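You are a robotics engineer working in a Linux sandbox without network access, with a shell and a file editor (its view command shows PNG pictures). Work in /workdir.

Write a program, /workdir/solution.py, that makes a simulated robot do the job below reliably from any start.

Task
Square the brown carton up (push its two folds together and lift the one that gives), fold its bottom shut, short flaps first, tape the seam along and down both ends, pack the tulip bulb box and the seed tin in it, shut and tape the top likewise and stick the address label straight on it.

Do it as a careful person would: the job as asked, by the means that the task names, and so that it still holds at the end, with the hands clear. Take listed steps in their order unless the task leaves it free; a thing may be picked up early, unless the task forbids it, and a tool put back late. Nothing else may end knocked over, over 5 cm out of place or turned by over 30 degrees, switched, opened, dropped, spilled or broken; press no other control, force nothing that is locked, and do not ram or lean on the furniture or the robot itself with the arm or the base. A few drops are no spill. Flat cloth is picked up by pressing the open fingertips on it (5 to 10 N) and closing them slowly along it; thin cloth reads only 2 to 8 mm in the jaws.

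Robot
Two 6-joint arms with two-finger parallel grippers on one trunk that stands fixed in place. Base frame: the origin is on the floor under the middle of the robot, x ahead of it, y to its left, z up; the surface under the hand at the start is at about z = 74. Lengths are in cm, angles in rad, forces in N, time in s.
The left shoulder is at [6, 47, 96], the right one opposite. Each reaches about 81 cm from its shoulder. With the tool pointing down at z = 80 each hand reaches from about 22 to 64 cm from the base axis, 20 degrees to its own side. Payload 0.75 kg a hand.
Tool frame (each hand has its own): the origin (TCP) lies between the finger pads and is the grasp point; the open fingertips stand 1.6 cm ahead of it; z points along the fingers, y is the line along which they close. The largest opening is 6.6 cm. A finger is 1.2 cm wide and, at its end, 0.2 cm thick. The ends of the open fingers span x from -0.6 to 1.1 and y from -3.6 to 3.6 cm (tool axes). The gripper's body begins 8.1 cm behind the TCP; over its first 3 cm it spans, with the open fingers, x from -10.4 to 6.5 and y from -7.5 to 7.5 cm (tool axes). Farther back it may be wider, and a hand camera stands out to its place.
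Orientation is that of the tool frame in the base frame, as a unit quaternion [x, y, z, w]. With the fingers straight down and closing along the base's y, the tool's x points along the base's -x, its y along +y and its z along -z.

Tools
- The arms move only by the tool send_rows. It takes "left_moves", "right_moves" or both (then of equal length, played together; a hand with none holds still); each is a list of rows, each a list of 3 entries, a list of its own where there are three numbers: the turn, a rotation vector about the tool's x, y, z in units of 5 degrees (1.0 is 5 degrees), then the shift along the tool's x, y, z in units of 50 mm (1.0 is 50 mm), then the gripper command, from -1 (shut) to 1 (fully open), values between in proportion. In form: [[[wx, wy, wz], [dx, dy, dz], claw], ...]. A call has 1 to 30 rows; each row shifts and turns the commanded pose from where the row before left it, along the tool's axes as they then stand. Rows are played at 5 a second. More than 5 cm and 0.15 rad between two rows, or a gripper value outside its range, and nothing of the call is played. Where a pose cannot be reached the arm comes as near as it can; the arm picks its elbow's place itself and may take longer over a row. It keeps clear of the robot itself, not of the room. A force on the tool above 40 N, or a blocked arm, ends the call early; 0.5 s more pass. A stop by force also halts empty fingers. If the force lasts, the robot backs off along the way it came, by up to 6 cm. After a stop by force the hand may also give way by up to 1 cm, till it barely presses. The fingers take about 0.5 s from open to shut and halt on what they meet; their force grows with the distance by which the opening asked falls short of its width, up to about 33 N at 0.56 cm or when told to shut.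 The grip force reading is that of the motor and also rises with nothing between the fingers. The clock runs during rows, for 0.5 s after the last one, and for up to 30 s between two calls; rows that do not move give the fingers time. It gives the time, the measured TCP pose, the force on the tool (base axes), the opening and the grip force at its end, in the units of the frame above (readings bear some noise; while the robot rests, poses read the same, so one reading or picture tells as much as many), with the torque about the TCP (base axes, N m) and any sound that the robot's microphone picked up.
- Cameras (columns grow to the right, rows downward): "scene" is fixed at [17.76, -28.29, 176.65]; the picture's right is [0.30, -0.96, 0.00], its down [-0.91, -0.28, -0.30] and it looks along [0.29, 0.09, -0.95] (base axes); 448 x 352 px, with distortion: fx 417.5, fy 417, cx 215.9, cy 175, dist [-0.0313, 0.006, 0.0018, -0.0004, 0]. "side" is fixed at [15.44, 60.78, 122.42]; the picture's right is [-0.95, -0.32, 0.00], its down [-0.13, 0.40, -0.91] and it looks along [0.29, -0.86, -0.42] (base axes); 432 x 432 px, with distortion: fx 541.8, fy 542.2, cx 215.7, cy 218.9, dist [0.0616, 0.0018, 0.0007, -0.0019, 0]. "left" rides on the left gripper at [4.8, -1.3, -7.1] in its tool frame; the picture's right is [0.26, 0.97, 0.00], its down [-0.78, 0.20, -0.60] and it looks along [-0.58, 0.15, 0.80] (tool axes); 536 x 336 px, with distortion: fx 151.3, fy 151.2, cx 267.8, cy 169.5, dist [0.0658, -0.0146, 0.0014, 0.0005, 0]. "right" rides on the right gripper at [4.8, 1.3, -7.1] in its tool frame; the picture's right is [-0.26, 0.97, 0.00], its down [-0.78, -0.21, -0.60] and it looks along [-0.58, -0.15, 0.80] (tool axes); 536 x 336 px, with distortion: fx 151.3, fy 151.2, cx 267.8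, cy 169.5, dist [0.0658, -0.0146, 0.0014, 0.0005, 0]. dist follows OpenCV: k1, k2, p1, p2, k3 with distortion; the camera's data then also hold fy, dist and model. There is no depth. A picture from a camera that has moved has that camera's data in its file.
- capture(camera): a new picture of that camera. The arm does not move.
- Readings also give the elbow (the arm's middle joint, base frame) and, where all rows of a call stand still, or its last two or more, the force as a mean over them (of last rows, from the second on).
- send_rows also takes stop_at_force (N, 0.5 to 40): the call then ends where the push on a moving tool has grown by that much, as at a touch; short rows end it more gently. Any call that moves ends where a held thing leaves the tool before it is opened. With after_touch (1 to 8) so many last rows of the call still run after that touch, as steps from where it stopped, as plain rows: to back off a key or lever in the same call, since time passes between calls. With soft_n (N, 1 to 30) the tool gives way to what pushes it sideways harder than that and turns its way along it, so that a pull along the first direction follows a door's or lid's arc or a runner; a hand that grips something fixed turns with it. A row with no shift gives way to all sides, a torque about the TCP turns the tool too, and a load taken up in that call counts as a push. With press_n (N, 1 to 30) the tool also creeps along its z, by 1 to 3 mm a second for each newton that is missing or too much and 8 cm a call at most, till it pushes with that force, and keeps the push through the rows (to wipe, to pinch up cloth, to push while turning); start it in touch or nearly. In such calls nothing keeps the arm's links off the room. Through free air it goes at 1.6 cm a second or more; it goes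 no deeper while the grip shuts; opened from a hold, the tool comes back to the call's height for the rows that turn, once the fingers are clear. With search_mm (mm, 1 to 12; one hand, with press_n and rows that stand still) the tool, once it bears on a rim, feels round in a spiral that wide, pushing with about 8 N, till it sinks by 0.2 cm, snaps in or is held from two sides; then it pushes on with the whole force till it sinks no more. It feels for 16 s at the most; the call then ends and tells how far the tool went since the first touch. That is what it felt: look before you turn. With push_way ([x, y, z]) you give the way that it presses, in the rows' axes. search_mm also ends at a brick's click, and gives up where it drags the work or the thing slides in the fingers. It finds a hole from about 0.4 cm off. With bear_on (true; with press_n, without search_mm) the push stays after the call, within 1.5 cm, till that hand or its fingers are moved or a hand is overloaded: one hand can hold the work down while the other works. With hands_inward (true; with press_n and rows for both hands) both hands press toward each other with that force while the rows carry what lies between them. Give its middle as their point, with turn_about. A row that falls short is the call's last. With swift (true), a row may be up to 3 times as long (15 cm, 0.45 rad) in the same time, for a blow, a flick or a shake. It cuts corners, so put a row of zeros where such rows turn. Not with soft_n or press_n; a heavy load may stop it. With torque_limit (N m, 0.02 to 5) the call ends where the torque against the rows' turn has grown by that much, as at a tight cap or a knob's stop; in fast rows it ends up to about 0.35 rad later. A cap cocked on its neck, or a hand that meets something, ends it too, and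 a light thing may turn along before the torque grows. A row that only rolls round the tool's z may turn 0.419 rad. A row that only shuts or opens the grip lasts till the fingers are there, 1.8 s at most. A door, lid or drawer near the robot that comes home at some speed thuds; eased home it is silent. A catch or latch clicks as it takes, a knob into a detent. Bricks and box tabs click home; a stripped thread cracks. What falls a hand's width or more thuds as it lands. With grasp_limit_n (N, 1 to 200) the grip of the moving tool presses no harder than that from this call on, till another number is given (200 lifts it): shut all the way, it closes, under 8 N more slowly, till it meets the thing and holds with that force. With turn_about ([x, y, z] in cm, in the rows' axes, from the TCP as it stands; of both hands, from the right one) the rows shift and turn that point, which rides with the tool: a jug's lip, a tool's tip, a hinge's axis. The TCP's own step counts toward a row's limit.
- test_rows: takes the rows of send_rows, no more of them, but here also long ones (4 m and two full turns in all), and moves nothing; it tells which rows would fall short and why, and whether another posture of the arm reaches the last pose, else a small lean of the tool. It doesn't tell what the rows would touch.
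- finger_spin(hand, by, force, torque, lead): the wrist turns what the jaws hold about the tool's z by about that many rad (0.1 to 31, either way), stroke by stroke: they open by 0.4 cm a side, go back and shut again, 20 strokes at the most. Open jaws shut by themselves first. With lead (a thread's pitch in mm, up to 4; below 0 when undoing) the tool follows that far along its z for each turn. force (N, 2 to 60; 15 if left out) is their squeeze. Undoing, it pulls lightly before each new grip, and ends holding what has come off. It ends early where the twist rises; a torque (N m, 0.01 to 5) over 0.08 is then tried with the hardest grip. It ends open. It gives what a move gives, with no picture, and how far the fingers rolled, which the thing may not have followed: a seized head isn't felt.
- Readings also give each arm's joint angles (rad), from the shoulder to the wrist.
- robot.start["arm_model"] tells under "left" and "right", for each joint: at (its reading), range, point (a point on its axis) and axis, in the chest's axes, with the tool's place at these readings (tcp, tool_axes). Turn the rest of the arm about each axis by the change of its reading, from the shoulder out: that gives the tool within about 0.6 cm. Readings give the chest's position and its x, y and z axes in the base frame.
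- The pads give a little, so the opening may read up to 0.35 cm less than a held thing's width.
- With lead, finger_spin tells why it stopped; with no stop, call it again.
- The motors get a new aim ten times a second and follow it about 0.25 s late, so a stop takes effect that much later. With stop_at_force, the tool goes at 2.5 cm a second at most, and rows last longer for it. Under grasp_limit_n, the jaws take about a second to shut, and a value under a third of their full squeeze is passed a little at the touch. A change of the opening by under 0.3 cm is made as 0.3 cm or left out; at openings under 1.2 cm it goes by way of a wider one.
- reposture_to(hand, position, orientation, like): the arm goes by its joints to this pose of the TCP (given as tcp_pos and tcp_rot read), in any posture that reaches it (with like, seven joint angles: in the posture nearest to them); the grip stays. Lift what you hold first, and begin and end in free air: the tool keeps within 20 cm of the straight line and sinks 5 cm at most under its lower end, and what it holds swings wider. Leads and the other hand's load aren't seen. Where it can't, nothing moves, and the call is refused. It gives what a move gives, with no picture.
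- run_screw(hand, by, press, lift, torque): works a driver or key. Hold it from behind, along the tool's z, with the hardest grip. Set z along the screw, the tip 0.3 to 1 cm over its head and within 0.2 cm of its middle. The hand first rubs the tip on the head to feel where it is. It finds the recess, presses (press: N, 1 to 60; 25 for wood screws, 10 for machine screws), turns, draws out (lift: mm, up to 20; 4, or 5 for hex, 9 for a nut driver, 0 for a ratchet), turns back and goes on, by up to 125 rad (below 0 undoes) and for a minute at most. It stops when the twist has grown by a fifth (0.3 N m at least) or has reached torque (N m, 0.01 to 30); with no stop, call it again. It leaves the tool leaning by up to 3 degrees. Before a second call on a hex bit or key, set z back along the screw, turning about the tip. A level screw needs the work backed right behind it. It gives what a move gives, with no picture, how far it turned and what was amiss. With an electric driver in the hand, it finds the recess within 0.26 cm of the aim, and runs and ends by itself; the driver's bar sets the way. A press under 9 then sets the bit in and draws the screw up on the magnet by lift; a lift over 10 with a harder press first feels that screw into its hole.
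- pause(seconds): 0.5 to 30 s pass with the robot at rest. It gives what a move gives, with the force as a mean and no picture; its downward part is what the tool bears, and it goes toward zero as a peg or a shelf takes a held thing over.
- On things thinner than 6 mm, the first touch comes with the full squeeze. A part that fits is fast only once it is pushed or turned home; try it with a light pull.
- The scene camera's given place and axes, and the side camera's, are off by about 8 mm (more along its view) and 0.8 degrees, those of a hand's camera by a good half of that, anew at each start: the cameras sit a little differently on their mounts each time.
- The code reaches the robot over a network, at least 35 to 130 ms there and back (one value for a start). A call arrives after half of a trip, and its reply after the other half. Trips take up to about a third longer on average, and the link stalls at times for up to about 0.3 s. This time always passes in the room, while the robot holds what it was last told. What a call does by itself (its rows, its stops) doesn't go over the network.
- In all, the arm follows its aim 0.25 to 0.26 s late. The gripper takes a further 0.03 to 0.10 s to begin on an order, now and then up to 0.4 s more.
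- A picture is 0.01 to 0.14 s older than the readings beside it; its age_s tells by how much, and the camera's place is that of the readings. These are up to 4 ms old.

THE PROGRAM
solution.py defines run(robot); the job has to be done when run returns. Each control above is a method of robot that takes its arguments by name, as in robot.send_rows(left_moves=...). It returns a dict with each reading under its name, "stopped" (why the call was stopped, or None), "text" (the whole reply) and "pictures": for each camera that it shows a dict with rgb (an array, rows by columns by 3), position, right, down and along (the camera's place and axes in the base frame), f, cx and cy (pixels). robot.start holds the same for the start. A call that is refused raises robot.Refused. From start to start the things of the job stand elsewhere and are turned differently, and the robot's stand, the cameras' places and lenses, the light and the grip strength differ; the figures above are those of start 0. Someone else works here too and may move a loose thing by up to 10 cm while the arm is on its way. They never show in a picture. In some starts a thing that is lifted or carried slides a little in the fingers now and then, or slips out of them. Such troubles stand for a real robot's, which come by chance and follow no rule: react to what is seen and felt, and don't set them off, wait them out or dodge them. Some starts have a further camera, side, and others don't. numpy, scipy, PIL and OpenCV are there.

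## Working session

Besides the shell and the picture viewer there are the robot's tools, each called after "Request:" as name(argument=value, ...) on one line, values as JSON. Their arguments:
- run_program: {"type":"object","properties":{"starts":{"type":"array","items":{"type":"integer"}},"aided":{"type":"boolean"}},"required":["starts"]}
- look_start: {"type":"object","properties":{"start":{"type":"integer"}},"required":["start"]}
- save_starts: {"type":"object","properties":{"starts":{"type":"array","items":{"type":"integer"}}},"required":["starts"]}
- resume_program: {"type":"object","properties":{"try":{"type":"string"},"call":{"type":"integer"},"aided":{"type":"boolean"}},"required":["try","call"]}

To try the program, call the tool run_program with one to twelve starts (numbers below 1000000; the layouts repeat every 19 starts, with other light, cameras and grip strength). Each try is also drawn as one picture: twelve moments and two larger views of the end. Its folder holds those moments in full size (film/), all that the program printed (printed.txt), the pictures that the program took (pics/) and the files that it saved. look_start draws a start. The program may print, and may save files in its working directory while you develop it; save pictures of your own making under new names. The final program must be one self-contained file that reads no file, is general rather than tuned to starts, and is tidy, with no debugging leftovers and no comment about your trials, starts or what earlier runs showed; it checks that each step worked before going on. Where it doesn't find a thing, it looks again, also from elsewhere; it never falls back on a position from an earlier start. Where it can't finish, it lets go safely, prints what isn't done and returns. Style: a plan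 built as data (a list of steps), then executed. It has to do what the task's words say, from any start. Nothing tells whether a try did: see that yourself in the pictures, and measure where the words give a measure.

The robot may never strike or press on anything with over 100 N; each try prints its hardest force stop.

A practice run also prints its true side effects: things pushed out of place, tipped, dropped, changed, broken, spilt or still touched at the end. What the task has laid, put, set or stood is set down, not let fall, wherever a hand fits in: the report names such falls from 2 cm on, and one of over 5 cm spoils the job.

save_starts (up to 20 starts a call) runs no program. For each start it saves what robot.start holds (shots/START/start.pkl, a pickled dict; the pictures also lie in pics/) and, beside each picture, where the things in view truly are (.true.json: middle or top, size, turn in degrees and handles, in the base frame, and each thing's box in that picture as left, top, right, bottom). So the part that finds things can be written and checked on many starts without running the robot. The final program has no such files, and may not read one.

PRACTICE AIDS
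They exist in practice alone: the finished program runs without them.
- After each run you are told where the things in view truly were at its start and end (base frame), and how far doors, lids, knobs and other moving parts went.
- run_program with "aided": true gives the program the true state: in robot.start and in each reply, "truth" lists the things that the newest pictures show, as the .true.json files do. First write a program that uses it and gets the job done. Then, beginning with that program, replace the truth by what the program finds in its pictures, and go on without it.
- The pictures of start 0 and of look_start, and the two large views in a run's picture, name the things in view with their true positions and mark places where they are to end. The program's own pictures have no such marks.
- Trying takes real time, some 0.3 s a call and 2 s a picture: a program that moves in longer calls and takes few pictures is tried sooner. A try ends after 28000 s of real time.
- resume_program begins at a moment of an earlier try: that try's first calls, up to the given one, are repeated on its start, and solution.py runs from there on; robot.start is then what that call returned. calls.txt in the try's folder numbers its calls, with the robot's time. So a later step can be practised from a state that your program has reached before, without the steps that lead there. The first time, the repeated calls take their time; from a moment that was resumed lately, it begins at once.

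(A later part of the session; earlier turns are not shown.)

Request:
run_program(starts=[79,81,83,84,87,89,90,92,93,94,96,97], aided=true)

```text
start 79: the program ran to its end; ended at 890 s after 641 calls; force stops 0; side effects: none; picture: runs/118_start79/film.png
truly, at the start (base frame, cm): brown carton middle [48.7, -15.9, 74.2], turned -101.0 degrees; tulip bulb box middle [36.4, 3.7, 77.5], turned 53.0 degrees; brown carton inside top [44.4, -15.0, 81.8], turned -101.0 degrees; seed tin middle [31.9, 22.2, 77.7], turned -168.0 degrees; address label middle [52.2, 4.2, 81.5], turned -99.0 degrees; label feeder middle [54.7, 3.8, 77.7], turned -99.0 degrees; brown carton left bottom flap middle [41.0, -11.3, 74.8], turned to 0.0 degrees (shut 90.0, open 0.0); brown carton front bottom flap middle [40.0, -14.1, 74.2], turned to 0.0 degrees (shut 90.0, open 0.0); brown carton back bottom flap middle [37.1, -28.8, 75.1], turned to 0.0 degrees (shut 90.0, open 0.0); brown carton left wall middle [49.3, -12.9, 74.8], turned to 2.0 degrees (shut 90.0, open 0.0); brown carton right bottom flap middle [36.9, -31.9, 74.4], turned to -0.0 degrees (shut 90.0, open 0.0); brown carton back wall middle [45.8, -30.6, 75.1], turned to 178.0 degrees (shut 90.0, open 0.0); brown carton right wall middle [45.2, -33.5, 74.4], turned to 2.0 degrees (shut 90.0, open 0.0); brown carton left top flap middle [57.7, -14.6, 74.8], turned to 0.0 degrees (shut 90.0, open 0.0); brown carton front top flap middle [57.5, -17.6, 74.2], turned to 0.0 degrees (shut 90.0, open 0.0); brown carton back top flap middle [54.5, -32.3, 75.1], turned to 0.0 degrees (shut 90.0, open 0.0)
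truly, at the end (base frame, cm): brown carton middle [29.8, -15.2, 86.6], turned -60.0 degrees; tulip bulb box middle [53.7, 21.8, 77.5], turned 53.0 degrees; brown carton inside top [36.4, -11.3, 91.1], turned -60.0 degrees; seed tin middle [32.0, 29.7, 77.7], turned -168.0 degrees; address label middle [52.2, 4.2, 81.5], turned -99.0 degrees
truly, parts that move: brown carton left bottom flap turns from 90 (shut) to 0 (open) degrees: 0 at the start, 0 to 96.7 on the way, 90 at the end; brown carton front bottom flap turns from 90 (shut) to 0 (open) degrees: 0 at the start, 0 to 90.3 on the way, 90.2 at the end; brown carton back bottom flap turns from 90 (shut) to 0 (open) degrees: 0 at the start, -6.7 to 90.3 on the way, 90.3 at the end; brown carton left wall turns from 90 (shut) to 0 (open) degrees: 2 at the start, 2 to 135 on the way, 88.2 at the end; brown carton right bottom flap turns from 90 (shut) to 0 (open) degrees: -0 at the start, -0 to 129.7 on the way, 90 at the end; brown carton back wall turns from 90 (shut) to 0 (open) degrees: 178 at the start, 45 to 178 on the way, 91.8 at the end; brown carton right wall turns from 90 (shut) to 0 (open) degrees: 2 at the start, 2 to 135 on the way, 88.2 at the end; brown carton left top flap turns from 90 (shut) to 0 (open) degrees: 0 at the start, 0 to 9 on the way, 1.1 at the end
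Trouble with 'slide the flat carton to where there is room': the flat carton did not come along
Trouble with 'take the tape gun': stopped in row 5 (right hand): the held thing left the tool; the commanded pose is now the measured one
Trouble with 'tape the bottom': the blade did not cut the tape
Trouble with 'take the tape gun': stopped in row 14 (right hand): the held thing left the tool; the commanded pose is now the measured one
Trouble with 'put the tape gun back': stopped in row 5 (right hand): the held thing left the tool; the commanded pose is now the measured one
Trouble with 'put the tape gun back': the tape gun is not to be seen
Trouble with 'put the tape gun back': the tape gun is not to be seen
Trouble with 'put the tape gun back': the tape gun is not to be seen
GAVE UP at 13

start 81: the program ran to its end; ended at 1293 s after 832 calls; force stops 0; side effects: none; picture: runs/118_start81/film.png
truly, at the start (base frame, cm): brown carton middle [38.9, -20.7, 74.2], turned -83.0 degrees; tulip bulb box middle [37.7, 1.1, 77.5], turned -22.0 degrees; brown carton inside top [34.4, -21.3, 81.8], turned -83.0 degrees; seed tin middle [34.9, 12.7, 77.7], turned 31.0 degrees; address label middle [59.1, 3.6, 81.5], turned -65.0 degrees; brown carton back wall middle [40.6, -35.6, 75.1], turned to 178.0 degrees (shut 90.0, open 0.0); brown carton back top flap middle [49.5, -34.6, 75.1], turned to 0.0 degrees (shut 90.0, open 0.0); brown carton right wall middle [41.0, -38.6, 74.4], turned to 2.0 degrees (shut 90.0, open 0.0); brown carton back bottom flap middle [31.8, -36.7, 75.1], turned to 0.0 degrees (shut 90.0, open 0.0); brown carton left wall middle [38.5, -17.8, 74.8], turned to 2.0 degrees (shut 90.0, open 0.0); brown carton right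 bottom flap middle [32.5, -39.6, 74.4], turned to -0.0 degrees (shut 90.0, open 0.0); brown carton front top flap middle [47.7, -19.7, 74.2], turned to 0.0 degrees (shut 90.0, open 0.0); brown carton front bottom flap middle [30.1, -21.8, 74.2], turned to 0.0 degrees (shut 90.0, open 0.0); brown carton left top flap middle [47.0, -16.8, 74.8], turned to 0.0 degrees (shut 90.0, open 0.0); brown carton left bottom flap middle [30.1, -18.7, 74.8], turned to 0.0 degrees (shut 90.0, open 0.0); red tape gun middle [42.5, -56.2, 76.9], turned 11.0 degrees
truly, at the end (base frame, cm): tulip bulb box middle [41.4, -21.1, 77.8], turned 19.0 degrees; brown carton inside top [41.3, -21.0, 74.8], turned -69.0 degrees; seed tin middle [40.6, -15.3, 78.5], turned 134.0 degrees; address label middle [44.8, -19.4, 84.5], turned -160.0 degrees; red tape gun middle [42.3, -56.2, 76.9], turned 11.0 degrees
truly, parts that move: brown carton back wall turns from 90 (shut) to 0 (open) degrees: 178 at the start, 45 to 178 on the way, 91.2 at the end; brown carton back top flap turns from 90 (shut) to 0 (open) degrees: 0 at the start, -1.7 to 90.3 on the way, 90.2 at the end; brown carton right wall turns from 90 (shut) to 0 (open) degrees: 2 at the start, 2 to 135 on the way, 88.8 at the end; brown carton back bottom flap turns from 90 (shut) to 0 (open) degrees: 0 at the start, -8 to 90.3 on the way, 90 at the end; brown carton left wall turns from 90 (shut) to 0 (open) degrees: 2 at the start, 2 to 135 on the way, 88.8 at the end; brown carton right bottom flap turns from 90 (shut) to 0 (open) degrees: -0 at the start, -0 to 138.5 on the way, 89.7 at the end; brown carton front top flap turns from 90 (shut) to 0 (open) degrees: 0 at the start, 0 to 90.4 on the way, 90.3 at the end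; brown carton front bottom flap turns from 90 (shut) to 0 (open) degrees: 0 at the start, 0 to 90.3 on the way, 90 at the end
Trouble with 'push the folds together and lift one': the fold did not give
Trouble with 'fold the bottom's far long flap': the far flap did not fold

start 83: the program ran to its end; ended at 706 s after 446 calls; force stops 0; side effects: none; picture: runs/118_start83/film.png
truly, at the start (base frame, cm): brown carton middle [35.8, -10.6, 74.2], turned -88.0 degrees; tulip bulb box middle [29.3, 10.2, 77.5], turned 1.0 degrees; brown carton inside top [31.4, -10.8, 81.8], turned -88.0 degrees; seed tin middle [27.2, 18.5, 77.7], turned -98.0 degrees; address label middle [48.2, 11.4, 81.5], turned -112.0 degrees; brown carton back wall middle [36.4, -25.6, 75.1], turned to 178.0 degrees (shut 90.0, open 0.0); brown carton right wall middle [36.5, -28.6, 74.4], turned to 2.0 degrees (shut 90.0, open 0.0); brown carton back bottom flap middle [27.5, -25.9, 75.1], turned to 0.0 degrees (shut 90.0, open 0.0); brown carton back top flap middle [45.3, -25.2, 75.1], turned to 0.0 degrees (shut 90.0, open 0.0); brown carton left wall middle [35.7, -7.6, 74.8], turned to 2.0 degrees (shut 90.0, open 0.0); brown carton right bottom flap middle [28.0, -28.9, 74.4], turned to -0.0 degrees (shut 90.0, open 0.0); brown carton right top flap middle [45.0, -28.2, 74.4], turned to -0.0 degrees (shut 90.0, open 0.0); brown carton front bottom flap middle [26.9, -10.9, 74.2], turned to 0.0 degrees (shut 90.0, open 0.0); brown carton front top flap middle [44.7, -10.2, 74.2], turned to 0.0 degrees (shut 90.0, open 0.0); brown carton left bottom flap middle [27.2, -7.9, 74.8], turned to 0.0 degrees (shut 90.0, open 0.0); brown carton left top flap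 middle [44.2, -7.2, 74.8], turned to 0.0 degrees (shut 90.0, open 0.0)
truly, at the end (base frame, cm): brown carton middle [29.7, -13.8, 86.6], turned -55.0 degrees; tulip bulb box middle [39.7, 32.2, 77.5], turned 1.0 degrees; brown carton inside top [36.0, -9.4, 91.1], turned -55.0 degrees; seed tin middle [25.7, 32.1, 77.7], turned -99.0 degrees; address label middle [48.2, 11.4, 81.5], turned -112.0 degrees; red tape gun middle [31.6, -35.0, 76.7], turned 36.0 degrees
truly, parts that move: brown carton back wall turns from 90 (shut) to 0 (open) degrees: 178 at the start, 45 to 178 on the way, 92 at the end; brown carton right wall turns from 90 (shut) to 0 (open) degrees: 2 at the start, 2 to 135 on the way, 88 at the end; brown carton back bottom flap turns from 90 (shut) to 0 (open) degrees: 0 at the start, -11 to 90.6 on the way, 53.1 at the end; brown carton back top flap turns from 90 (shut) to 0 (open) degrees: 0 at the start, -0.7 to 1.2 on the way, 0.7 at the end; brown carton left wall turns from 90 (shut) to 0 (open) degrees: 2 at the start, 2 to 135 on the way, 88 at the end; brown carton right bottom flap turns from 90 (shut) to 0 (open) degrees: -0 at the start, -0 to 137.4 on the way, 88.6 at the end; brown carton right top flap turns from 90 (shut) to 0 (open) degrees: -0 at the start, -0 to 1.5 on the way, 1.4 at the end; brown carton front bottom flap turns from 90 (shut) to 0 (open) degrees: 0 at the start, -8.1 to 90.3 on the way, 52.8 at the end
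Trouble with 'fold the bottom's far long flap': the far flap did not fold
Trouble with 'take the tape gun': stopped in row 9 (right hand): the held thing left the tool; the commanded pose is now the measured one
Trouble with 'take the tape gun': the right hand fell short
Trouble with 'take the tape gun': the right hand fell short
Trouble with 'take the tape gun': the right hand fell short
GAVE UP at 11

start 84: the program ran to its end; ended at 1371 s after 853 calls; force stops 0; side effects: none; picture: runs/118_start84/film.png
truly, at the start (base frame, cm): brown carton middle [38.8, -20.0, 74.2], turned -81.0 degrees; tulip bulb box middle [27.4, 3.6, 77.5], turned -33.0 degrees; brown carton inside top [34.4, -20.7, 81.8], turned -81.0 degrees; seed tin middle [31.5, 17.3, 77.7], turned -39.0 degrees; address label middle [48.3, 6.1, 81.5], turned -85.0 degrees; brown carton back wall middle [41.1, -34.8, 75.1], turned to 178.0 degrees (shut 90.0, open 0.0); brown carton back top flap middle [49.9, -33.5, 75.1], turned to 0.0 degrees (shut 90.0, open 0.0); brown carton back bottom flap middle [32.3, -36.2, 75.1], turned to 0.0 degrees (shut 90.0, open 0.0); brown carton front top flap middle [47.6, -18.7, 74.2], turned to 0.0 degrees (shut 90.0, open 0.0); brown carton left wall middle [38.4, -17.0, 74.8], turned to 2.0 degrees (shut 90.0, open 0.0); brown carton left top flap middle [46.8, -15.8, 74.8], turned to 0.0 degrees (shut 90.0, open 0.0); brown carton front bottom flap middle [30.1, -21.4, 74.2], turned to 0.0 degrees (shut 90.0, open 0.0); brown carton left bottom flap middle [30.0, -18.3, 74.8], turned to 0.0 degrees (shut 90.0, open 0.0); red tape gun middle [37.6, -54.9, 76.9], turned -2.0 degrees; label feeder middle [50.9, 6.3, 77.7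], turned -85.0 degrees; leaflet middle [73.2, -26.9, 87.3], turned -89.0 degrees
truly, at the end (base frame, cm): brown carton middle [44.1, -7.4, 79.2], turned -58.0 degrees; tulip bulb box middle [37.4, -11.2, 77.8], turned 29.0 degrees; brown carton inside top [37.7, -11.5, 74.8], turned -58.0 degrees; seed tin middle [35.9, -5.7, 78.5], turned 71.0 degrees; address label middle [40.9, -9.2, 84.5], turned -150.0 degrees; red tape gun middle [36.6, -55.0, 76.9], turned 0.0 degrees
truly, parts that move: brown carton back wall turns from 90 (shut) to 0 (open) degrees: 178 at the start, 45 to 178 on the way, 88.2 at the end; brown carton back top flap turns from 90 (shut) to 0 (open) degrees: 0 at the start, -0.7 to 90.3 on the way, 90.2 at the end; brown carton back bottom flap turns from 90 (shut) to 0 (open) degrees: 0 at the start, -6.9 to 90.7 on the way, 90 at the end; brown carton front top flap turns from 90 (shut) to 0 (open) degrees: 0 at the start, -0.2 to 90.5 on the way, 90.3 at the end; brown carton left wall turns from 90 (shut) to 0 (open) degrees: 2 at the start, 2 to 135 on the way, 91.8 at the end; brown carton left top flap turns from 90 (shut) to 0 (open) degrees: 0 at the start, -1.5 to 93.8 on the way, 90 at the end; brown carton front bottom flap turns from 90 (shut) to 0 (open) degrees: 0 at the start, 0 to 90.3 on the way, 90 at the end; brown carton left bottom flap turns from 90 (shut) to 0 (open) degrees: 0 at the start, 0 to 100.3 on the way, 89.7 at the end
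Trouble with 'fold the bottom's far long flap': the far flap did not fold
Trouble with 'take the tape gun': stopped in row 16 (right hand): the held thing left the tool; the commanded pose is now the measured one
Trouble with 'pack the seed tin': stopped in row 5 (left hand): the held thing left the tool; the commanded pose is now the measured one
Trouble with 'pack the seed tin': stopped in row 6 (left hand): the held thing left the tool; the commanded pose is now the measured one
Trouble with 'take the tape gun again': stopped in row 7 (right hand): the held thing left the tool; the commanded pose is now the measured one

start 87: the program ran to its end; ended at 665 s after 453 calls; force stops 0; side effects: none; picture: runs/118_start87/film.png
truly, at the start (base frame, cm): brown carton middle [35.0, -27.0, 74.2], turned -90.0 degrees; tulip bulb box middle [38.7, -7.2, 77.5], turned -97.0 degrees; brown carton inside top [30.5, -27.0, 81.8], turned -90.0 degrees; seed tin middle [28.4, -9.9, 77.7], turned 46.0 degrees; address label middle [49.0, -3.5, 81.5], turned -90.0 degrees; label feeder middle [51.6, -3.5, 77.7], turned -90.0 degrees; brown carton back wall middle [35.0, -42.0, 75.1], turned to 178.0 degrees (shut 90.0, open 0.0); brown carton back bottom flap middle [26.1, -42.0, 75.1], turned to 0.0 degrees (shut 90.0, open 0.0); brown carton back top flap middle [43.9, -42.0, 75.1], turned to 0.0 degrees (shut 90.0, open 0.0); red tape gun middle [38.9, -65.1, 76.9], turned 10.0 degrees; brown carton left wall middle [35.0, -24.0, 74.8], turned to 2.0 degrees (shut 90.0, open 0.0); brown carton left top flap middle [43.5, -24.0, 74.8], turned to 0.0 degrees (shut 90.0, open 0.0); brown carton left bottom flap middle [26.5, -24.0, 74.8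], turned to 0.0 degrees (shut 90.0, open 0.0); brown carton front bottom flap middle [26.1, -27.0, 74.2], turned to 0.0 degrees (shut 90.0, open 0.0); brown carton front top flap middle [43.9, -27.0, 74.2], turned to 0.0 degrees (shut 90.0, open 0.0); leaflet middle [70.9, -38.5, 87.3], turned -90.0 degrees
truly, at the end (base frame, cm): brown carton middle [40.6, -3.8, 79.2], turned -80.0 degrees; tulip bulb box middle [57.3, 11.9, 77.5], turned -95.0 degrees; brown carton inside top [33.0, -5.1, 74.8], turned -80.0 degrees; seed tin middle [43.9, 18.3, 77.7], turned 47.0 degrees; address label middle [49.0, -3.5, 81.5], turned -90.0 degrees; red tape gun middle [38.3, -65.0, 76.9], turned 8.0 degrees; brown carton left top flap middle [31.2, 5.2, 87.7], turned to -0.0 degrees (shut 90.0, open 0.0)
truly, parts that move: brown carton back wall turns from 90 (shut) to 0 (open) degrees: 178 at the start, 45 to 178 on the way, 91.8 at the end; brown carton back bottom flap turns from 90 (shut) to 0 (open) degrees: 0 at the start, -9.8 to 90.6 on the way, 90.2 at the end; brown carton back top flap turns from 90 (shut) to 0 (open) degrees: 0 at the start, -0.3 to 2.7 on the way, 1.3 at the end; brown carton left wall turns from 90 (shut) to 0 (open) degrees: 2 at the start, 2 to 135 on the way, 88.2 at the end; brown carton left top flap turns from 90 (shut) to 0 (open) degrees: 0 at the start, 0 to 0 on the way, -0 at the end; brown carton left bottom flap turns from 90 (shut) to 0 (open) degrees: 0 at the start, 0 to 98.2 on the way, 89.9 at the end; brown carton front bottom flap turns from 90 (shut) to 0 (open) degrees: 0 at the start, -1.1 to 90.3 on the way, 90.2 at the end; brown carton front top flap turns from 90 (shut) to 0 (open) degrees: 0 at the start, 0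 to 3.5 on the way, 1.2 at the end
Trouble with 'pack the tulip bulb box': the tulip bulb box has been moved
Trouble with 'pack the tulip bulb box': the left hand cannot work at [58. 12. 89.]
Trouble with 'pack the tulip bulb box': the left hand cannot work at [58. 12. 89.]
GAVE UP at 15

start 89: the program ran to its end; ended at 820 s after 550 calls; force stops 0; side effects: none; picture: runs/118_start89/film.png
truly, at the start (base frame, cm): brown carton middle [30.0, -22.0, 74.2], turned -90.0 degrees; tulip bulb box middle [24.3, -0.1, 77.5], turned -107.0 degrees; brown carton inside top [25.5, -22.0, 81.8], turned -90.0 degrees; seed tin middle [35.9, 10.0, 77.7], turned -171.0 degrees; address label middle [44.0, 1.5, 81.5], turned -90.0 degrees; brown carton back top flap middle [38.9, -37.0, 75.1], turned to 0.0 degrees (shut 90.0, open 0.0); brown carton back wall middle [30.0, -37.0, 75.1], turned to 178.0 degrees (shut 90.0, open 0.0); brown carton right wall middle [30.0, -40.0, 74.4], turned to 2.0 degrees (shut 90.0, open 0.0); label feeder middle [46.6, 1.5, 77.7], turned -90.0 degrees; red tape gun middle [33.9, -60.1, 76.9], turned 10.0 degrees; leaflet middle [65.9, -33.5, 87.3], turned -90.0 degrees; brown carton back bottom flap middle [21.1, -37.0, 75.1], turned to 0.0 degrees (shut 90.0, open 0.0); brown carton right bottom flap middle [21.5, -40.0, 74.4], turned to -0.0 degrees (shut 90.0, open 0.0); brown carton front top flap middle [38.9, -22.0, 74.2], turned to 0.0 degrees (shut 90.0, open 0.0); brown carton left wall middle [30.0, -19.0, 74.8], turned to 2.0 degrees (shut 90.0, open 0.0); brown carton left bottom flap middle [21.5, -19.0, 74.8], turned to 0.0 degrees (shut 90.0, open 0.0)
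truly, at the end (base frame, cm): brown carton middle [19.0, -11.1, 86.6], turned -85.0 degrees; tulip bulb box middle [45.8, 18.0, 77.5], turned -106.0 degrees; brown carton inside top [26.6, -10.4, 91.1], turned -85.0 degrees; seed tin middle [38.3, 26.0, 77.7], turned -171.0 degrees; address label middle [44.0, 1.5, 81.5], turned -90.0 degrees; red tape gun middle [33.3, -60.2, 76.9], turned 12.0 degrees
truly, parts that move: brown carton back top flap turns from 90 (shut) to 0 (open) degrees: 0 at the start, -3.7 to 3.8 on the way, -1.1 at the end; brown carton back wall turns from 90 (shut) to 0 (open) degrees: 178 at the start, 45 to 178 on the way, 92 at the end; brown carton right wall turns from 90 (shut) to 0 (open) degrees: 2 at the start, 2 to 135 on the way, 88 at the end; brown carton back bottom flap turns from 90 (shut) to 0 (open) degrees: 0 at the start, -15.8 to 90.4 on the way, 90.3 at the end; brown carton right bottom flap turns from 90 (shut) to 0 (open) degrees: -0 at the start, -0 to 131.7 on the way, 90 at the end; brown carton front top flap turns from 90 (shut) to 0 (open) degrees: 0 at the start, 0 to 6.6 on the way, 1.5 at the end; brown carton left wall turns from 90 (shut) to 0 (open) degrees: 2 at the start, 2 to 135 on the way, 88 at the end; brown carton left bottom flap turns from 90 (shut) to 0 (open) degrees: 0 at the start, 0 to 96.9 on the way, 90 at the end
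Trouble with 'slide the flat carton to where there is room': the flat carton did not come along
Trouble with 'tape the bottom': the tape does not stick
Trouble with 'tape the bottom': the right hand cannot reach [ 19.   5. 119.]
Trouble with 'take the tape gun': the tape gun is not to be seen in the hand
Trouble with 'tape the bottom': the right hand cannot reach [ 19.   5. 119.]
GAVE UP at 12

start 90: the program ran to its end; ended at 1087 s after 740 calls; force stops 1, the hardest at 40 N; side effects: order seed on the floor; picture: runs/118_start90/film.png
truly, at the start (base frame, cm): brown carton middle [37.4, -27.1, 74.2], turned -61.0 degrees; tulip bulb box middle [37.4, -5.8, 77.5], turned 174.0 degrees; brown carton inside top [33.5, -29.3, 81.8], turned -61.0 degrees; seed tin middle [35.1, 8.0, 77.7], turned -84.0 degrees; address label middle [53.0, -3.2, 81.5], turned -120.0 degrees; label feeder middle [55.2, -4.5, 77.7], turned -120.0 degrees; brown carton left top flap middle [43.4, -20.4, 74.8], turned to 0.0 degrees (shut 90.0, open 0.0); brown carton left wall middle [35.9, -24.5, 74.8], turned to 2.0 degrees (shut 90.0, open 0.0); brown carton front top flap middle [45.2, -22.9, 74.2], turned to 0.0 degrees (shut 90.0, open 0.0); brown carton left bottom flap middle [28.5, -28.6, 74.8], turned to 0.0 degrees (shut 90.0, open 0.0); brown carton front bottom flap middle [29.6, -31.4, 74.2], turned to 0.0 degrees (shut 90.0, open 0.0); brown carton back wall middle [44.6, -40.3, 75.1], turned to 178.0 degrees (shut 90.0, open 0.0); brown carton back bottom flap middle [36.8, -44.5, 75.1], turned to 0.0 degrees (shut 90.0, open 0.0); brown carton right wall middle [46.0, -42.9, 74.4], turned to 2.0 degrees (shut 90.0, open 0.0); brown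 carton right bottom flap middle [38.6, -47.0, 74.4], turned to -0.0 degrees (shut 90.0, open 0.0); brown carton back top flap middle [52.4, -36.0, 75.1], turned to 0.0 degrees (shut 90.0, open 0.0)
truly, at the end (base frame, cm): brown carton middle [43.6, 36.8, 5.3], turned -87.0 degrees; tulip bulb box middle [52.1, 31.3, 4.3], turned -14.0 degrees; seed tin middle [55.9, 41.2, 3.5], turned 3.0 degrees; address label middle [48.6, 35.5, 0.0], turned 7.0 degrees; red tape gun middle [41.0, -66.9, 76.9], turned 34.0 degrees
truly, parts that move: brown carton left top flap turns from 90 (shut) to 0 (open) degrees: 0 at the start, -3.1 to 98.5 on the way, 89.9 at the end; brown carton left wall turns from 90 (shut) to 0 (open) degrees: 2 at the start, 2 to 135 on the way, 88.5 at the end; brown carton front top flap turns from 90 (shut) to 0 (open) degrees: 0 at the start, 0 to 90.3 on the way, 90.2 at the end; brown carton left bottom flap turns from 90 (shut) to 0 (open) degrees: 0 at the start, 0 to 95.3 on the way, 89.7 at the end; brown carton front bottom flap turns from 90 (shut) to 0 (open) degrees: 0 at the start, 0 to 90.3 on the way, 90 at the end; brown carton back wall turns from 90 (shut) to 0 (open) degrees: 178 at the start, 45 to 178 on the way, 91.5 at the end; brown carton back bottom flap turns from 90 (shut) to 0 (open) degrees: 0 at the start, -7 to 90.4 on the way, 90 at the end; brown carton right wall turns from 90 (shut) to 0 (open) degrees: 2 at the start, 2 to 135 on the way, 88.5 at the end
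Trouble with 'stick the label on': stopped in row 9 (left hand): the force on the tool passed its limit at 40 N (the readings are from after the stop); the commanded pose is now the measured one
GAVE UP at 26

start 92: the program ran to its end; ended at 1132 s after 760 calls; force stops 0; side effects: none; picture: runs/118_start92/film.png
truly, at the start (base frame, cm): tulip bulb box middle [45.8, 0.5, 77.5], turned 91.0 degrees; brown carton inside top [40.5, -17.0, 81.8], turned -90.0 degrees; seed tin middle [51.2, 18.5, 77.7], turned 121.0 degrees; address label middle [59.0, 6.5, 81.5], turned -90.0 degrees; brown carton back bottom flap middle [36.1, -32.0, 75.1], turned to 0.0 degrees (shut 90.0, open 0.0); brown carton front bottom flap middle [36.1, -17.0, 74.2], turned to 0.0 degrees (shut 90.0, open 0.0); brown carton left bottom flap middle [36.5, -14.0, 74.8], turned to 0.0 degrees (shut 90.0, open 0.0); brown carton back wall middle [45.0, -32.0, 75.1], turned to 178.0 degrees (shut 90.0, open 0.0); brown carton left wall middle [45.0, -14.0, 74.8], turned to 2.0 degrees (shut 90.0, open 0.0); brown carton right bottom flap middle [36.5, -35.0, 74.4], turned to -0.0 degrees (shut 90.0, open 0.0); brown carton right wall middle [45.0, -35.0, 74.4], turned to 2.0 degrees (shut 90.0, open 0.0); brown carton back top flap middle [53.9, -32.0, 75.1], turned to 0.0 degrees (shut 90.0, open 0.0); brown carton left top flap middle [53.5, -14.0, 74.8], turned to 0.0 degrees (shut 90.0, open 0.0); brown carton front top flap middle [53.9, -17.0, 74.2], turned to 0.0 degrees (shut 90.0, open 0.0); label feeder middle [61.6, 6.5, 77.7], turned -90.0 degrees; brown carton right top flap middle [53.5, -35.0, 74.4], turned to -0.0 degrees (shut 90.0, open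 0.0)
truly, at the end (base frame, cm): brown carton middle [46.4, -6.5, 79.2], turned -62.0 degrees; tulip bulb box middle [39.7, -10.3, 78.0], turned 25.0 degrees; brown carton inside top [39.7, -10.1, 74.8], turned -62.0 degrees; seed tin middle [38.4, -4.5, 78.5], turned -128.0 degrees; address label middle [43.0, -8.3, 84.5], turned -154.0 degrees
truly, parts that move: brown carton back bottom flap turns from 90 (shut) to 0 (open) degrees: 0 at the start, -6.3 to 90.4 on the way, 90 at the end; brown carton front bottom flap turns from 90 (shut) to 0 (open) degrees: 0 at the start, 0 to 90.3 on the way, 90 at the end; brown carton left bottom flap turns from 90 (shut) to 0 (open) degrees: 0 at the start, 0 to 96.1 on the way, 89.7 at the end; brown carton back wall turns from 90 (shut) to 0 (open) degrees: 178 at the start, 45 to 178 on the way, 92.3 at the end; brown carton left wall turns from 90 (shut) to 0 (open) degrees: 2 at the start, 2 to 135 on the way, 87.7 at the end; brown carton right bottom flap turns from 90 (shut) to 0 (open) degrees: -0 at the start, -0 to 135.2 on the way, 89.7 at the end; brown carton right wall turns from 90 (shut) to 0 (open) degrees: 2 at the start, 2 to 135 on the way, 87.7 at the end; brown carton back top flap turns from 90 (shut) to 0 (open) degrees: 0 at the start, 0 to 90.3 on the way, 90.2 at the end
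Trouble with 'put the tape gun back again': Number of samples, -1, must be non-negative.
Trouble with 'put the tape gun back again': Number of samples, -1, must be non-negative.
Trouble with 'put the tape gun back again': Number of samples, -1, must be non-negative.
Trouble with 'put the tape gun back again': Number of samples, -1, must be non-negative.
GAVE UP at 23

start 93: the program ran to its end; ended at 1379 s after 889 calls; force stops 0; side effects: none; picture: runs/118_start93/film.png
truly, at the start (base frame, cm): tulip bulb box middle [31.0, 6.0, 77.5], turned 15.0 degrees; brown carton inside top [26.1, -14.0, 81.8], turned -66.0 degrees; seed tin middle [22.3, 15.3, 77.7], turned -105.0 degrees; address label middle [36.1, 19.0, 81.5], turned -54.0 degrees; label feeder middle [38.2, 20.5, 77.7], turned -54.0 degrees; brown carton back wall middle [36.2, -25.9, 75.1], turned to 178.0 degrees (shut 90.0, open 0.0); brown carton left top flap middle [36.7, -6.0, 74.8], turned to 0.0 degrees (shut 90.0, open 0.0); brown carton back top flap middle [44.4, -22.3, 75.1], turned to 0.0 degrees (shut 90.0, open 0.0); brown carton right wall middle [37.5, -28.7, 74.4], turned to 2.0 degrees (shut 90.0, open 0.0); brown carton right top flap middle [45.2, -25.2, 74.4], turned to -0.0 degrees (shut 90.0, open 0.0); brown carton back bottom flap middle [28.1, -29.5, 75.1], turned to 0.0 degrees (shut 90.0, open 0.0); brown carton front top flap middle [38.3, -8.6, 74.2], turned to 0.0 degrees (shut 90.0, open 0.0); brown carton left wall middle [28.9, -9.5, 74.8], turned to 2.0 degrees (shut 90.0, open 0.0); brown carton right bottom flap middle [29.7, -32.1, 74.4], turned to -0.0 degrees (shut 90.0, open 0.0); brown carton front bottom flap middle [22.0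, -15.8, 74.2], turned to 0.0 degrees (shut 90.0, open 0.0); brown carton left bottom flap middle [21.2, -12.9, 74.8], turned to 0.0 degrees (shut 90.0, open 0.0)
truly, at the end (base frame, cm): brown carton middle [44.2, -7.8, 79.2], turned -68.0 degrees; tulip bulb box middle [36.6, -10.8, 77.8], turned 19.0 degrees; brown carton inside top [37.0, -10.6, 74.8], turned -68.0 degrees; seed tin middle [36.2, -4.9, 78.5], turned 13.0 degrees; address label middle [39.9, -9.2, 84.5], turned -160.0 degrees; red tape gun middle [35.3, -57.1, 78.9], turned 2.0 degrees; label feeder middle [38.2, 20.5, 77.7], turned -54.0 degrees
truly, parts that move: brown carton back wall turns from 90 (shut) to 0 (open) degrees: 178 at the start, 45.1 to 178 on the way, 90.8 at the end; brown carton left top flap turns from 90 (shut) to 0 (open) degrees: 0 at the start, -1.4 to 97.7 on the way, 90 at the end; brown carton back top flap turns from 90 (shut) to 0 (open) degrees: 0 at the start, -1.4 to 90.3 on the way, 90.2 at the end; brown carton right wall turns from 90 (shut) to 0 (open) degrees: 2 at the start, 2 to 134.9 on the way, 89.2 at the end; brown carton right top flap turns from 90 (shut) to 0 (open) degrees: -0 at the start, -0 to 126.7 on the way, 90 at the end; brown carton back bottom flap turns from 90 (shut) to 0 (open) degrees: 0 at the start, -7.3 to 90.3 on the way, 90 at the end; brown carton front top flap turns from 90 (shut) to 0 (open) degrees: 0 at the start, -0.6 to 90.4 on the way, 90.3 at the end; brown carton left wall turns from 90 (shut) to 0 (open) degrees: 2 at the start, 2 to 134.9 on the way, 89.2 at the end
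Trouble with 'slide the flat carton to where there is room': the flat carton did not come along
Trouble with 'fold the bottom's far long flap': the far flap did not fold
Trouble with 'take the tape gun again': stopped in row 10 (right hand): the held thing left the tool; the commanded pose is now the measured one
Trouble with 'put the tape gun back again': Number of samples, -1, must be non-negative.
Trouble with 'put the tape gun back again': Number of samples, -1, must be non-negative.
Trouble with 'put the tape gun back again': Number of samples, -1, must be non-negative.
Trouble with 'put the tape gun back again': Number of samples, -1, must be non-negative.
GAVE UP at 23

start 94: the program ran to its end; ended at 1155 s after 744 calls; force stops 0; side effects: none; picture: runs/118_start94/film.png
truly, at the start (base frame, cm): tulip bulb box middle [32.2, 11.3, 77.5], turned 59.0 degrees; brown carton inside top [41.2, -13.7, 81.8], turned -91.0 degrees; seed tin middle [40.0, 24.0, 77.7], turned -132.0 degrees; address label middle [56.7, 6.3, 81.5], turned -70.0 degrees; brown carton left bottom flap middle [37.2, -10.6, 74.8], turned to 0.0 degrees (shut 90.0, open 0.0); brown carton front bottom flap middle [36.7, -13.6, 74.2], turned to 0.0 degrees (shut 90.0, open 0.0); brown carton left wall middle [45.7, -10.8, 74.8], turned to 2.0 degrees (shut 90.0, open 0.0); brown carton back bottom flap middle [36.4, -28.6, 75.1], turned to 0.0 degrees (shut 90.0, open 0.0); brown carton back wall middle [45.3, -28.8, 75.1], turned to 178.0 degrees (shut 90.0, open 0.0); brown carton right bottom flap middle [36.8, -31.6, 74.4], turned to -0.0 degrees (shut 90.0, open 0.0); brown carton right wall middle [45.2, -31.8, 74.4], turned to 2.0 degrees (shut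 90.0, open 0.0); brown carton left top flap middle [54.2, -11.0, 74.8], turned to 0.0 degrees (shut 90.0, open 0.0); brown carton front top flap middle [54.5, -14.0, 74.2], turned to 0.0 degrees (shut 90.0, open 0.0); brown carton back top flap middle [54.2, -29.0, 75.1], turned to 0.0 degrees (shut 90.0, open 0.0); label feeder middle [59.2, 7.2, 77.7], turned -70.0 degrees; red tape gun middle [47.0, -48.3, 76.9], turned 10.0 degrees
truly, at the end (base frame, cm): brown carton middle [48.2, -12.3, 79.2], turned -87.0 degrees; tulip bulb box middle [40.5, -12.7, 77.8], turned 4.0 degrees; brown carton inside top [40.6, -12.7, 74.8], turned -87.0 degrees; seed tin middle [41.5, -7.1, 78.5], turned -46.0 degrees; address label middle [44.5, -12.5, 84.5], turned -178.0 degrees; red tape gun middle [49.4, -51.1, 82.7], turned -28.0 degrees
truly, parts that move: brown carton left bottom flap turns from 90 (shut) to 0 (open) degrees: 0 at the start, 0 to 95.4 on the way, 89.7 at the end; brown carton front bottom flap turns from 90 (shut) to 0 (open) degrees: 0 at the start, 0 to 90.3 on the way, 90 at the end; brown carton left wall turns from 90 (shut) to 0 (open) degrees: 2 at the start, 2 to 135 on the way, 88.1 at the end; brown carton back bottom flap turns from 90 (shut) to 0 (open) degrees: 0 at the start, -6.2 to 90.3 on the way, 90 at the end; brown carton back wall turns from 90 (shut) to 0 (open) degrees: 178 at the start, 45 to 178 on the way, 91.9 at the end; brown carton right bottom flap turns from 90 (shut) to 0 (open) degrees: -0 at the start, -0 to 131.1 on the way, 89.7 at the end; brown carton right wall turns from 90 (shut) to 0 (open) degrees: 2 at the start, 2 to 135 on the way, 88.1 at the end; brown carton left top flap turns from 90 (shut) to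 0 (open) degrees: 0 at the start, -1.5 to 97 on the way, 90 at the end
Trouble with 'put the tape gun back again': the tape gun is not to be seen
Trouble with 'put the tape gun back again': the tape gun is not to be seen
Trouble with 'put the tape gun back again': the tape gun is not to be seen
Trouble with 'put the tape gun back again': the tape gun is not to be seen
GAVE UP at 23

start 96: the program ran to its end; ended at 1056 s after 722 calls; force stops 0; side effects: none; picture: runs/118_start96/film.png
truly, at the start (base frame, cm): brown carton middle [45.0, -22.0, 74.2], turned -90.0 degrees; tulip bulb box middle [40.5, -3.3, 77.5], turned -2.0 degrees; brown carton inside top [40.5, -22.0, 81.8], turned -90.0 degrees; seed tin middle [47.4, 8.4, 77.7], turned -31.0 degrees; address label middle [59.0, 1.5, 81.5], turned -90.0 degrees; brown carton back wall middle [45.0, -37.0, 75.1], turned to 178.0 degrees (shut 90.0, open 0.0); brown carton right wall middle [45.0, -40.0, 74.4], turned to 2.0 degrees (shut 90.0, open 0.0); brown carton back bottom flap middle [36.1, -37.0, 75.1], turned to 0.0 degrees (shut 90.0, open 0.0); brown carton right bottom flap middle [36.5, -40.0, 74.4], turned to -0.0 degrees (shut 90.0, open 0.0); brown carton back top flap middle [53.9, -37.0, 75.1], turned to 0.0 degrees (shut 90.0, open 0.0); red tape gun middle [48.9, -60.1, 76.9], turned 10.0 degrees; brown carton front bottom flap middle [36.1, -22.0, 74.2], turned to 0.0 degrees (shut 90.0, open 0.0); brown carton left wall middle [45.0, -19.0, 74.8], turned to 2.0 degrees (shut 90.0, open 0.0); brown carton front top flap middle [53.9, -22.0, 74.2], turned to 0.0 degrees (shut 90.0, open 0.0); brown carton left bottom flap middle [36.5, -19.0, 74.8],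 turned to 0.0 degrees (shut 90.0, open 0.0); brown carton left top flap middle [53.5, -19.0, 74.8], turned to 0.0 degrees (shut 90.0, open 0.0)
truly, at the end (base frame, cm): brown carton middle [47.7, -13.0, 79.2], turned -82.0 degrees; tulip bulb box middle [40.0, -14.1, 77.8], turned 6.0 degrees; brown carton inside top [40.1, -14.0, 74.8], turned -82.0 degrees; seed tin middle [40.7, -8.5, 78.5], turned 110.0 degrees; address label middle [43.2, -13.3, 84.5], turned -178.0 degrees
truly, parts that move: brown carton back wall turns from 90 (shut) to 0 (open) degrees: 178 at the start, 45 to 178 on the way, 91.4 at the end; brown carton right wall turns from 90 (shut) to 0 (open) degrees: 2 at the start, 2 to 135 on the way, 88.6 at the end; brown carton back bottom flap turns from 90 (shut) to 0 (open) degrees: 0 at the start, -7 to 90.6 on the way, 90 at the end; brown carton right bottom flap turns from 90 (shut) to 0 (open) degrees: -0 at the start, -0 to 139.8 on the way, 89.7 at the end; brown carton back top flap turns from 90 (shut) to 0 (open) degrees: 0 at the start, -0.1 to 90.3 on the way, 90.2 at the end; brown carton front bottom flap turns from 90 (shut) to 0 (open) degrees: 0 at the start, 0 to 90.3 on the way, 90 at the end; brown carton left wall turns from 90 (shut) to 0 (open) degrees: 2 at the start, 2 to 135 on the way, 88.6 at the end; brown carton front top flap turns from 90 (shut) to 0 (open) degrees: 0 at the start, 0 to 90.5 on the way, 90.3 at the end

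start 97: the program ran to its end; ended at 508 s after 319 calls; force stops 0; side effects: none; picture: runs/118_start97/film.png
truly, at the start (base frame, cm): brown carton middle [38.5, -20.2, 74.2], turned -79.0 degrees; tulip bulb box middle [35.2, -0.4, 77.5], turned 172.0 degrees; brown carton inside top [34.1, -21.0, 81.8], turned -79.0 degrees; seed tin middle [40.1, 13.6, 77.7], turned 23.0 degrees; address label middle [47.0, 0.7, 81.5], turned -97.0 degrees; label feeder middle [49.6, 0.4, 77.7], turned -97.0 degrees; brown carton back wall middle [41.3, -34.9, 75.1], turned to 178.0 degrees (shut 90.0, open 0.0); brown carton back top flap middle [50.0, -33.3, 75.1], turned to 0.0 degrees (shut 90.0, open 0.0); brown carton right wall middle [41.8, -37.9, 74.4], turned to 2.0 degrees (shut 90.0, open 0.0); brown carton back bottom flap middle [32.5, -36.6, 75.1], turned to 0.0 degrees (shut 90.0, open 0.0); brown carton right bottom flap middle [33.5, -39.5, 74.4], turned to -0.0 degrees (shut 90.0, open 0.0); brown carton front top flap middle [47.2, -18.6, 74.2], turned to 0.0 degrees (shut 90.0, open 0.0); brown carton left wall middle [38.0, -17.2, 74.8], turned to 2.0 degrees (shut 90.0, open 0.0); brown carton left top flap middle [46.3, -15.7, 74.8], turned to 0.0 degrees (shut 90.0, open 0.0); red tape gun middle [39.4, -52.8, 76.9], turned -2.0 degrees; brown carton front bottom flap middle [29.8, -21.8, 74.2], turned to 0.0 degrees (shut 90.0, open 0.0)
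truly, at the end (base frame, cm): brown carton middle [35.8, -19.9, 86.6], turned 8.0 degrees; tulip bulb box middle [49.6, 22.0, 77.5], turned 173.0 degrees; brown carton inside top [34.8, -12.3, 91.1], turned 8.0 degrees; seed tin middle [40.1, 13.6, 77.7], turned 23.0 degrees; address label middle [47.0, 0.7, 81.5], turned -97.0 degrees; red tape gun middle [39.4, -52.8, 76.9], turned -2.0 degrees; brown carton front bottom flap middle [35.9, -20.5, 95.5], turned to -8.4 degrees (shut 90.0, open 0.0)
truly, parts that move: brown carton back wall turns from 90 (shut) to 0 (open) degrees: 178 at the start, 45 to 178 on the way, 86.1 at the end; brown carton back top flap turns from 90 (shut) to 0 (open) degrees: 0 at the start, -0.8 to 1.3 on the way, 0.9 at the end; brown carton right wall turns from 90 (shut) to 0 (open) degrees: 2 at the start, 2 to 135 on the way, 93.9 at the end; brown carton back bottom flap turns from 90 (shut) to 0 (open) degrees: 0 at the start, -11.4 to 1.2 on the way, -1.1 at the end; brown carton right bottom flap turns from 90 (shut) to 0 (open) degrees: -0 at the start, -0 to 10.6 on the way, 1.2 at the end; brown carton front top flap turns from 90 (shut) to 0 (open) degrees: 0 at the start, -2.4 to 1.8 on the way, -0.3 at the end; brown carton left wall turns from 90 (shut) to 0 (open) degrees: 2 at the start, 2 to 135 on the way, 93.9 at the end; brown carton left top flap turns from 90 (shut) to 0 (open) degrees: 0 at the start, 0 to 0 on the way, -0 at the end
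Trouble with 'slide the flat carton to where there is room': the flat carton did not come along
Trouble with 'fold the bottom's far long flap': the left hand cannot work at [ 31.  -7. 105.]
Trouble with 'fold the bottom's far long flap': the left hand cannot work at [ 31.  -7. 105.]
Trouble with 'fold the bottom's far long flap': the left hand cannot work at [ 31.  -7. 105.]
Trouble with 'fold the bottom's far long flap': the left hand cannot work at [ 31.  -7. 105.]
GAVE UP at 9
```

```bash
cd /workdir; W=200 ./lg.sh 118_start90 24 26 | sed 's/backB.*c=/c=/' | tail -22; cat src/75_label.py; tail -22 runs/118_start90/calls.txt | tr '\n' ';'
```

```text
## 24 make room at the label feeder
 see label (53.8,-2.9,-30) m=1.00 #687 err [0.8 0.3] 0
 az [0. 0. 0.] 0.0
 see standing carton (35.9,-11.0,-66) [-0.9 90. 90. 90. 90. 0. 0. ] m=0.94 #687 | wall [-0.2 6.8 -5.2] 0.7
== 25 call 687 t 1014
## 25 peel the label off the feeder
 see label (53.8,-2.9,-30) m=1.00 #687 err [0.8 0.3] 0
 label [-0.8 2.4 6. ] -3 29 [87.6, 93.2]
 az [-30 12] 0.5 0.5 4.76
 floor 45.9 2.1
== 26 call 702 t 1037
## 26 stick the label on
 label [-0. 2.3 1.2] -3 11 [84.4, 86.7]
 label [-0.1 2.3 1.1] -3 10 [84.4, 86.6]
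 label [-2.3 1.7 0.6] -4 0 [84.4, 85.6]
 [ 727 ['stopped in row 9 (left hand): the force on the tool passed its limit at 40 N (the readings are from after the stop)
Trouble with 'stick the label on': stopped in row 9 (left hand): the force on the tool passed its limit at 40 N (the readings are from after the stop)
 [ 734 ['the left upper arm leant on something, up to 26 N'] ]
THUD, THUD, THUD GAVE UP at 26


# ---------------------------------------------------------------- the label

PINCHED = 1.8 - LABEL[0] / 2  # where the label is held, from its middle
LABEL_SIDE = 3.4  # how far beyond the seam its middle goes


def at_label(label, az, back=0, z=0, pitch=12):
    pose = label.tool(PINCHED, 0, z, az, pitch, -90)
    return shifted(pose, -back * heading(label.yaw + az))


def to_label(job, az, pitch):
    """The way of the left hand onto the label's free end, up with it, and over the carton."""
    label, goal, back = job.label, job.box.moved(t=LABEL_SIDE), 0.6 + 2.6 / cos(az) - 1.65 * sin(pitch)
    return [at_label(label, az, back, 14, pitch), at_label(label, az, back, 0, pitch), at_label(label, az, 0, 0, pitch),
            *[at_label(label.moved(s), az, 0, z, pitch) for s, z in ((-1.5, 1.5), (-3.2, 4), (-5, 9))],
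            at_label(label.moved(-7), az, 0, 15, 15), at_label(goal, az, 0, 12, 15), at_label(goal, az, 0, 8, 15)]


def take_label(job, az, pitch):
    """Pinch the end that overhangs the feeder, peel the label off and bring it over the carton."""
    rig, path = job.rig, to_label(job, az, pitch)
    job.label_grip = az, pitch
    rig.left.grip = 0
    rig.fly(left=path)
    rig.move(left=path[1])
    rig.settle("left")
    rig.move(left=path[2], step=1)
    rig.settle("left")
    rig.jaws(rows=5, limit=200, left=-1)
    rig.move(left=path[3:-2], step=1)
    rig.move(left=path[-2:])
    rig.settle("left")
    job.trace("label")


def stick_label(job):
    """Lay the label on the far half of the top; the right fingers dab it down before the left ones let go."""
    rig, box = job.rig, job.box
    goal = box.moved(t=LABEL_SIDE)

    def left(z, pitch=26, back=0):
        return at_label(goal, job.label_grip[0], back, z, pitch)

    def right(s, z):
        return goal.tool(s, 0, z, 180, 65)

    def dab(s):
        rig.move(right=[shifted(rig.right.target, 1.2 * Z), right(s, 1.5)], push={"right": 0 * Z})
        rig.move(right=right(s, 0.4), step=0.6)
        rig.press(right=-12 * Z)

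    rig.right.grip = grip_for(4.2)
    rig.fly(right=[right(14, 14), right(4.5, 0), right(-5, 0)])
    rig.move(left=left(3, 20), step=1)
    rig.move(left=left(0.6), step=0.7)
    rig.settle("left")
    job.trace("label")
    rig.move(right=right(4.7, 3))
    rig.settle("right")
    for s in (4.7, 2.2, -0.3):
        dab(s)
    job.trace("label")
    rig.move(left=left(1.1), grip={"left": grip_for(1.2)}, hold=2)
    rig.move(left=left(1.1, back=3), step=0.5)
    job.trace("label")
    rig.move(left=[left(3, back=10), left(14, back=14)], step=2)
    for s in (-2.6, -4.9):
        dab(s)
    rig.move(right=[right(-4.9, 3), right(5, 14)], push={"right": 0 * Z})
    rig.park()
    job.trace("label")
719 1057.9 s send_rows;720 1058.8 s send_rows;721 1059.8 s send_rows;722 1060.8 s send_rows;723 1060.9 s capture;724 1062.1 s send_rows;725 1063.9 s send_rows;726 1064.0 s capture;727 1066.4 s send_rows;728 1067.2 s send_rows;729 1068.3 s send_rows;730 1069.9 s send_rows;731 1071.3 s send_rows;732 1072.9 s send_rows;733 1074.3 s send_rows;734 1078.0 s reposture_to;735 1082.0 s send_rows;736 1083.0 s send_rows;737 1083.8 s reposture_to;738 1085.0 s send_rows;739 1086.0 s send_rows;740 1086.8 s send_rows;
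```

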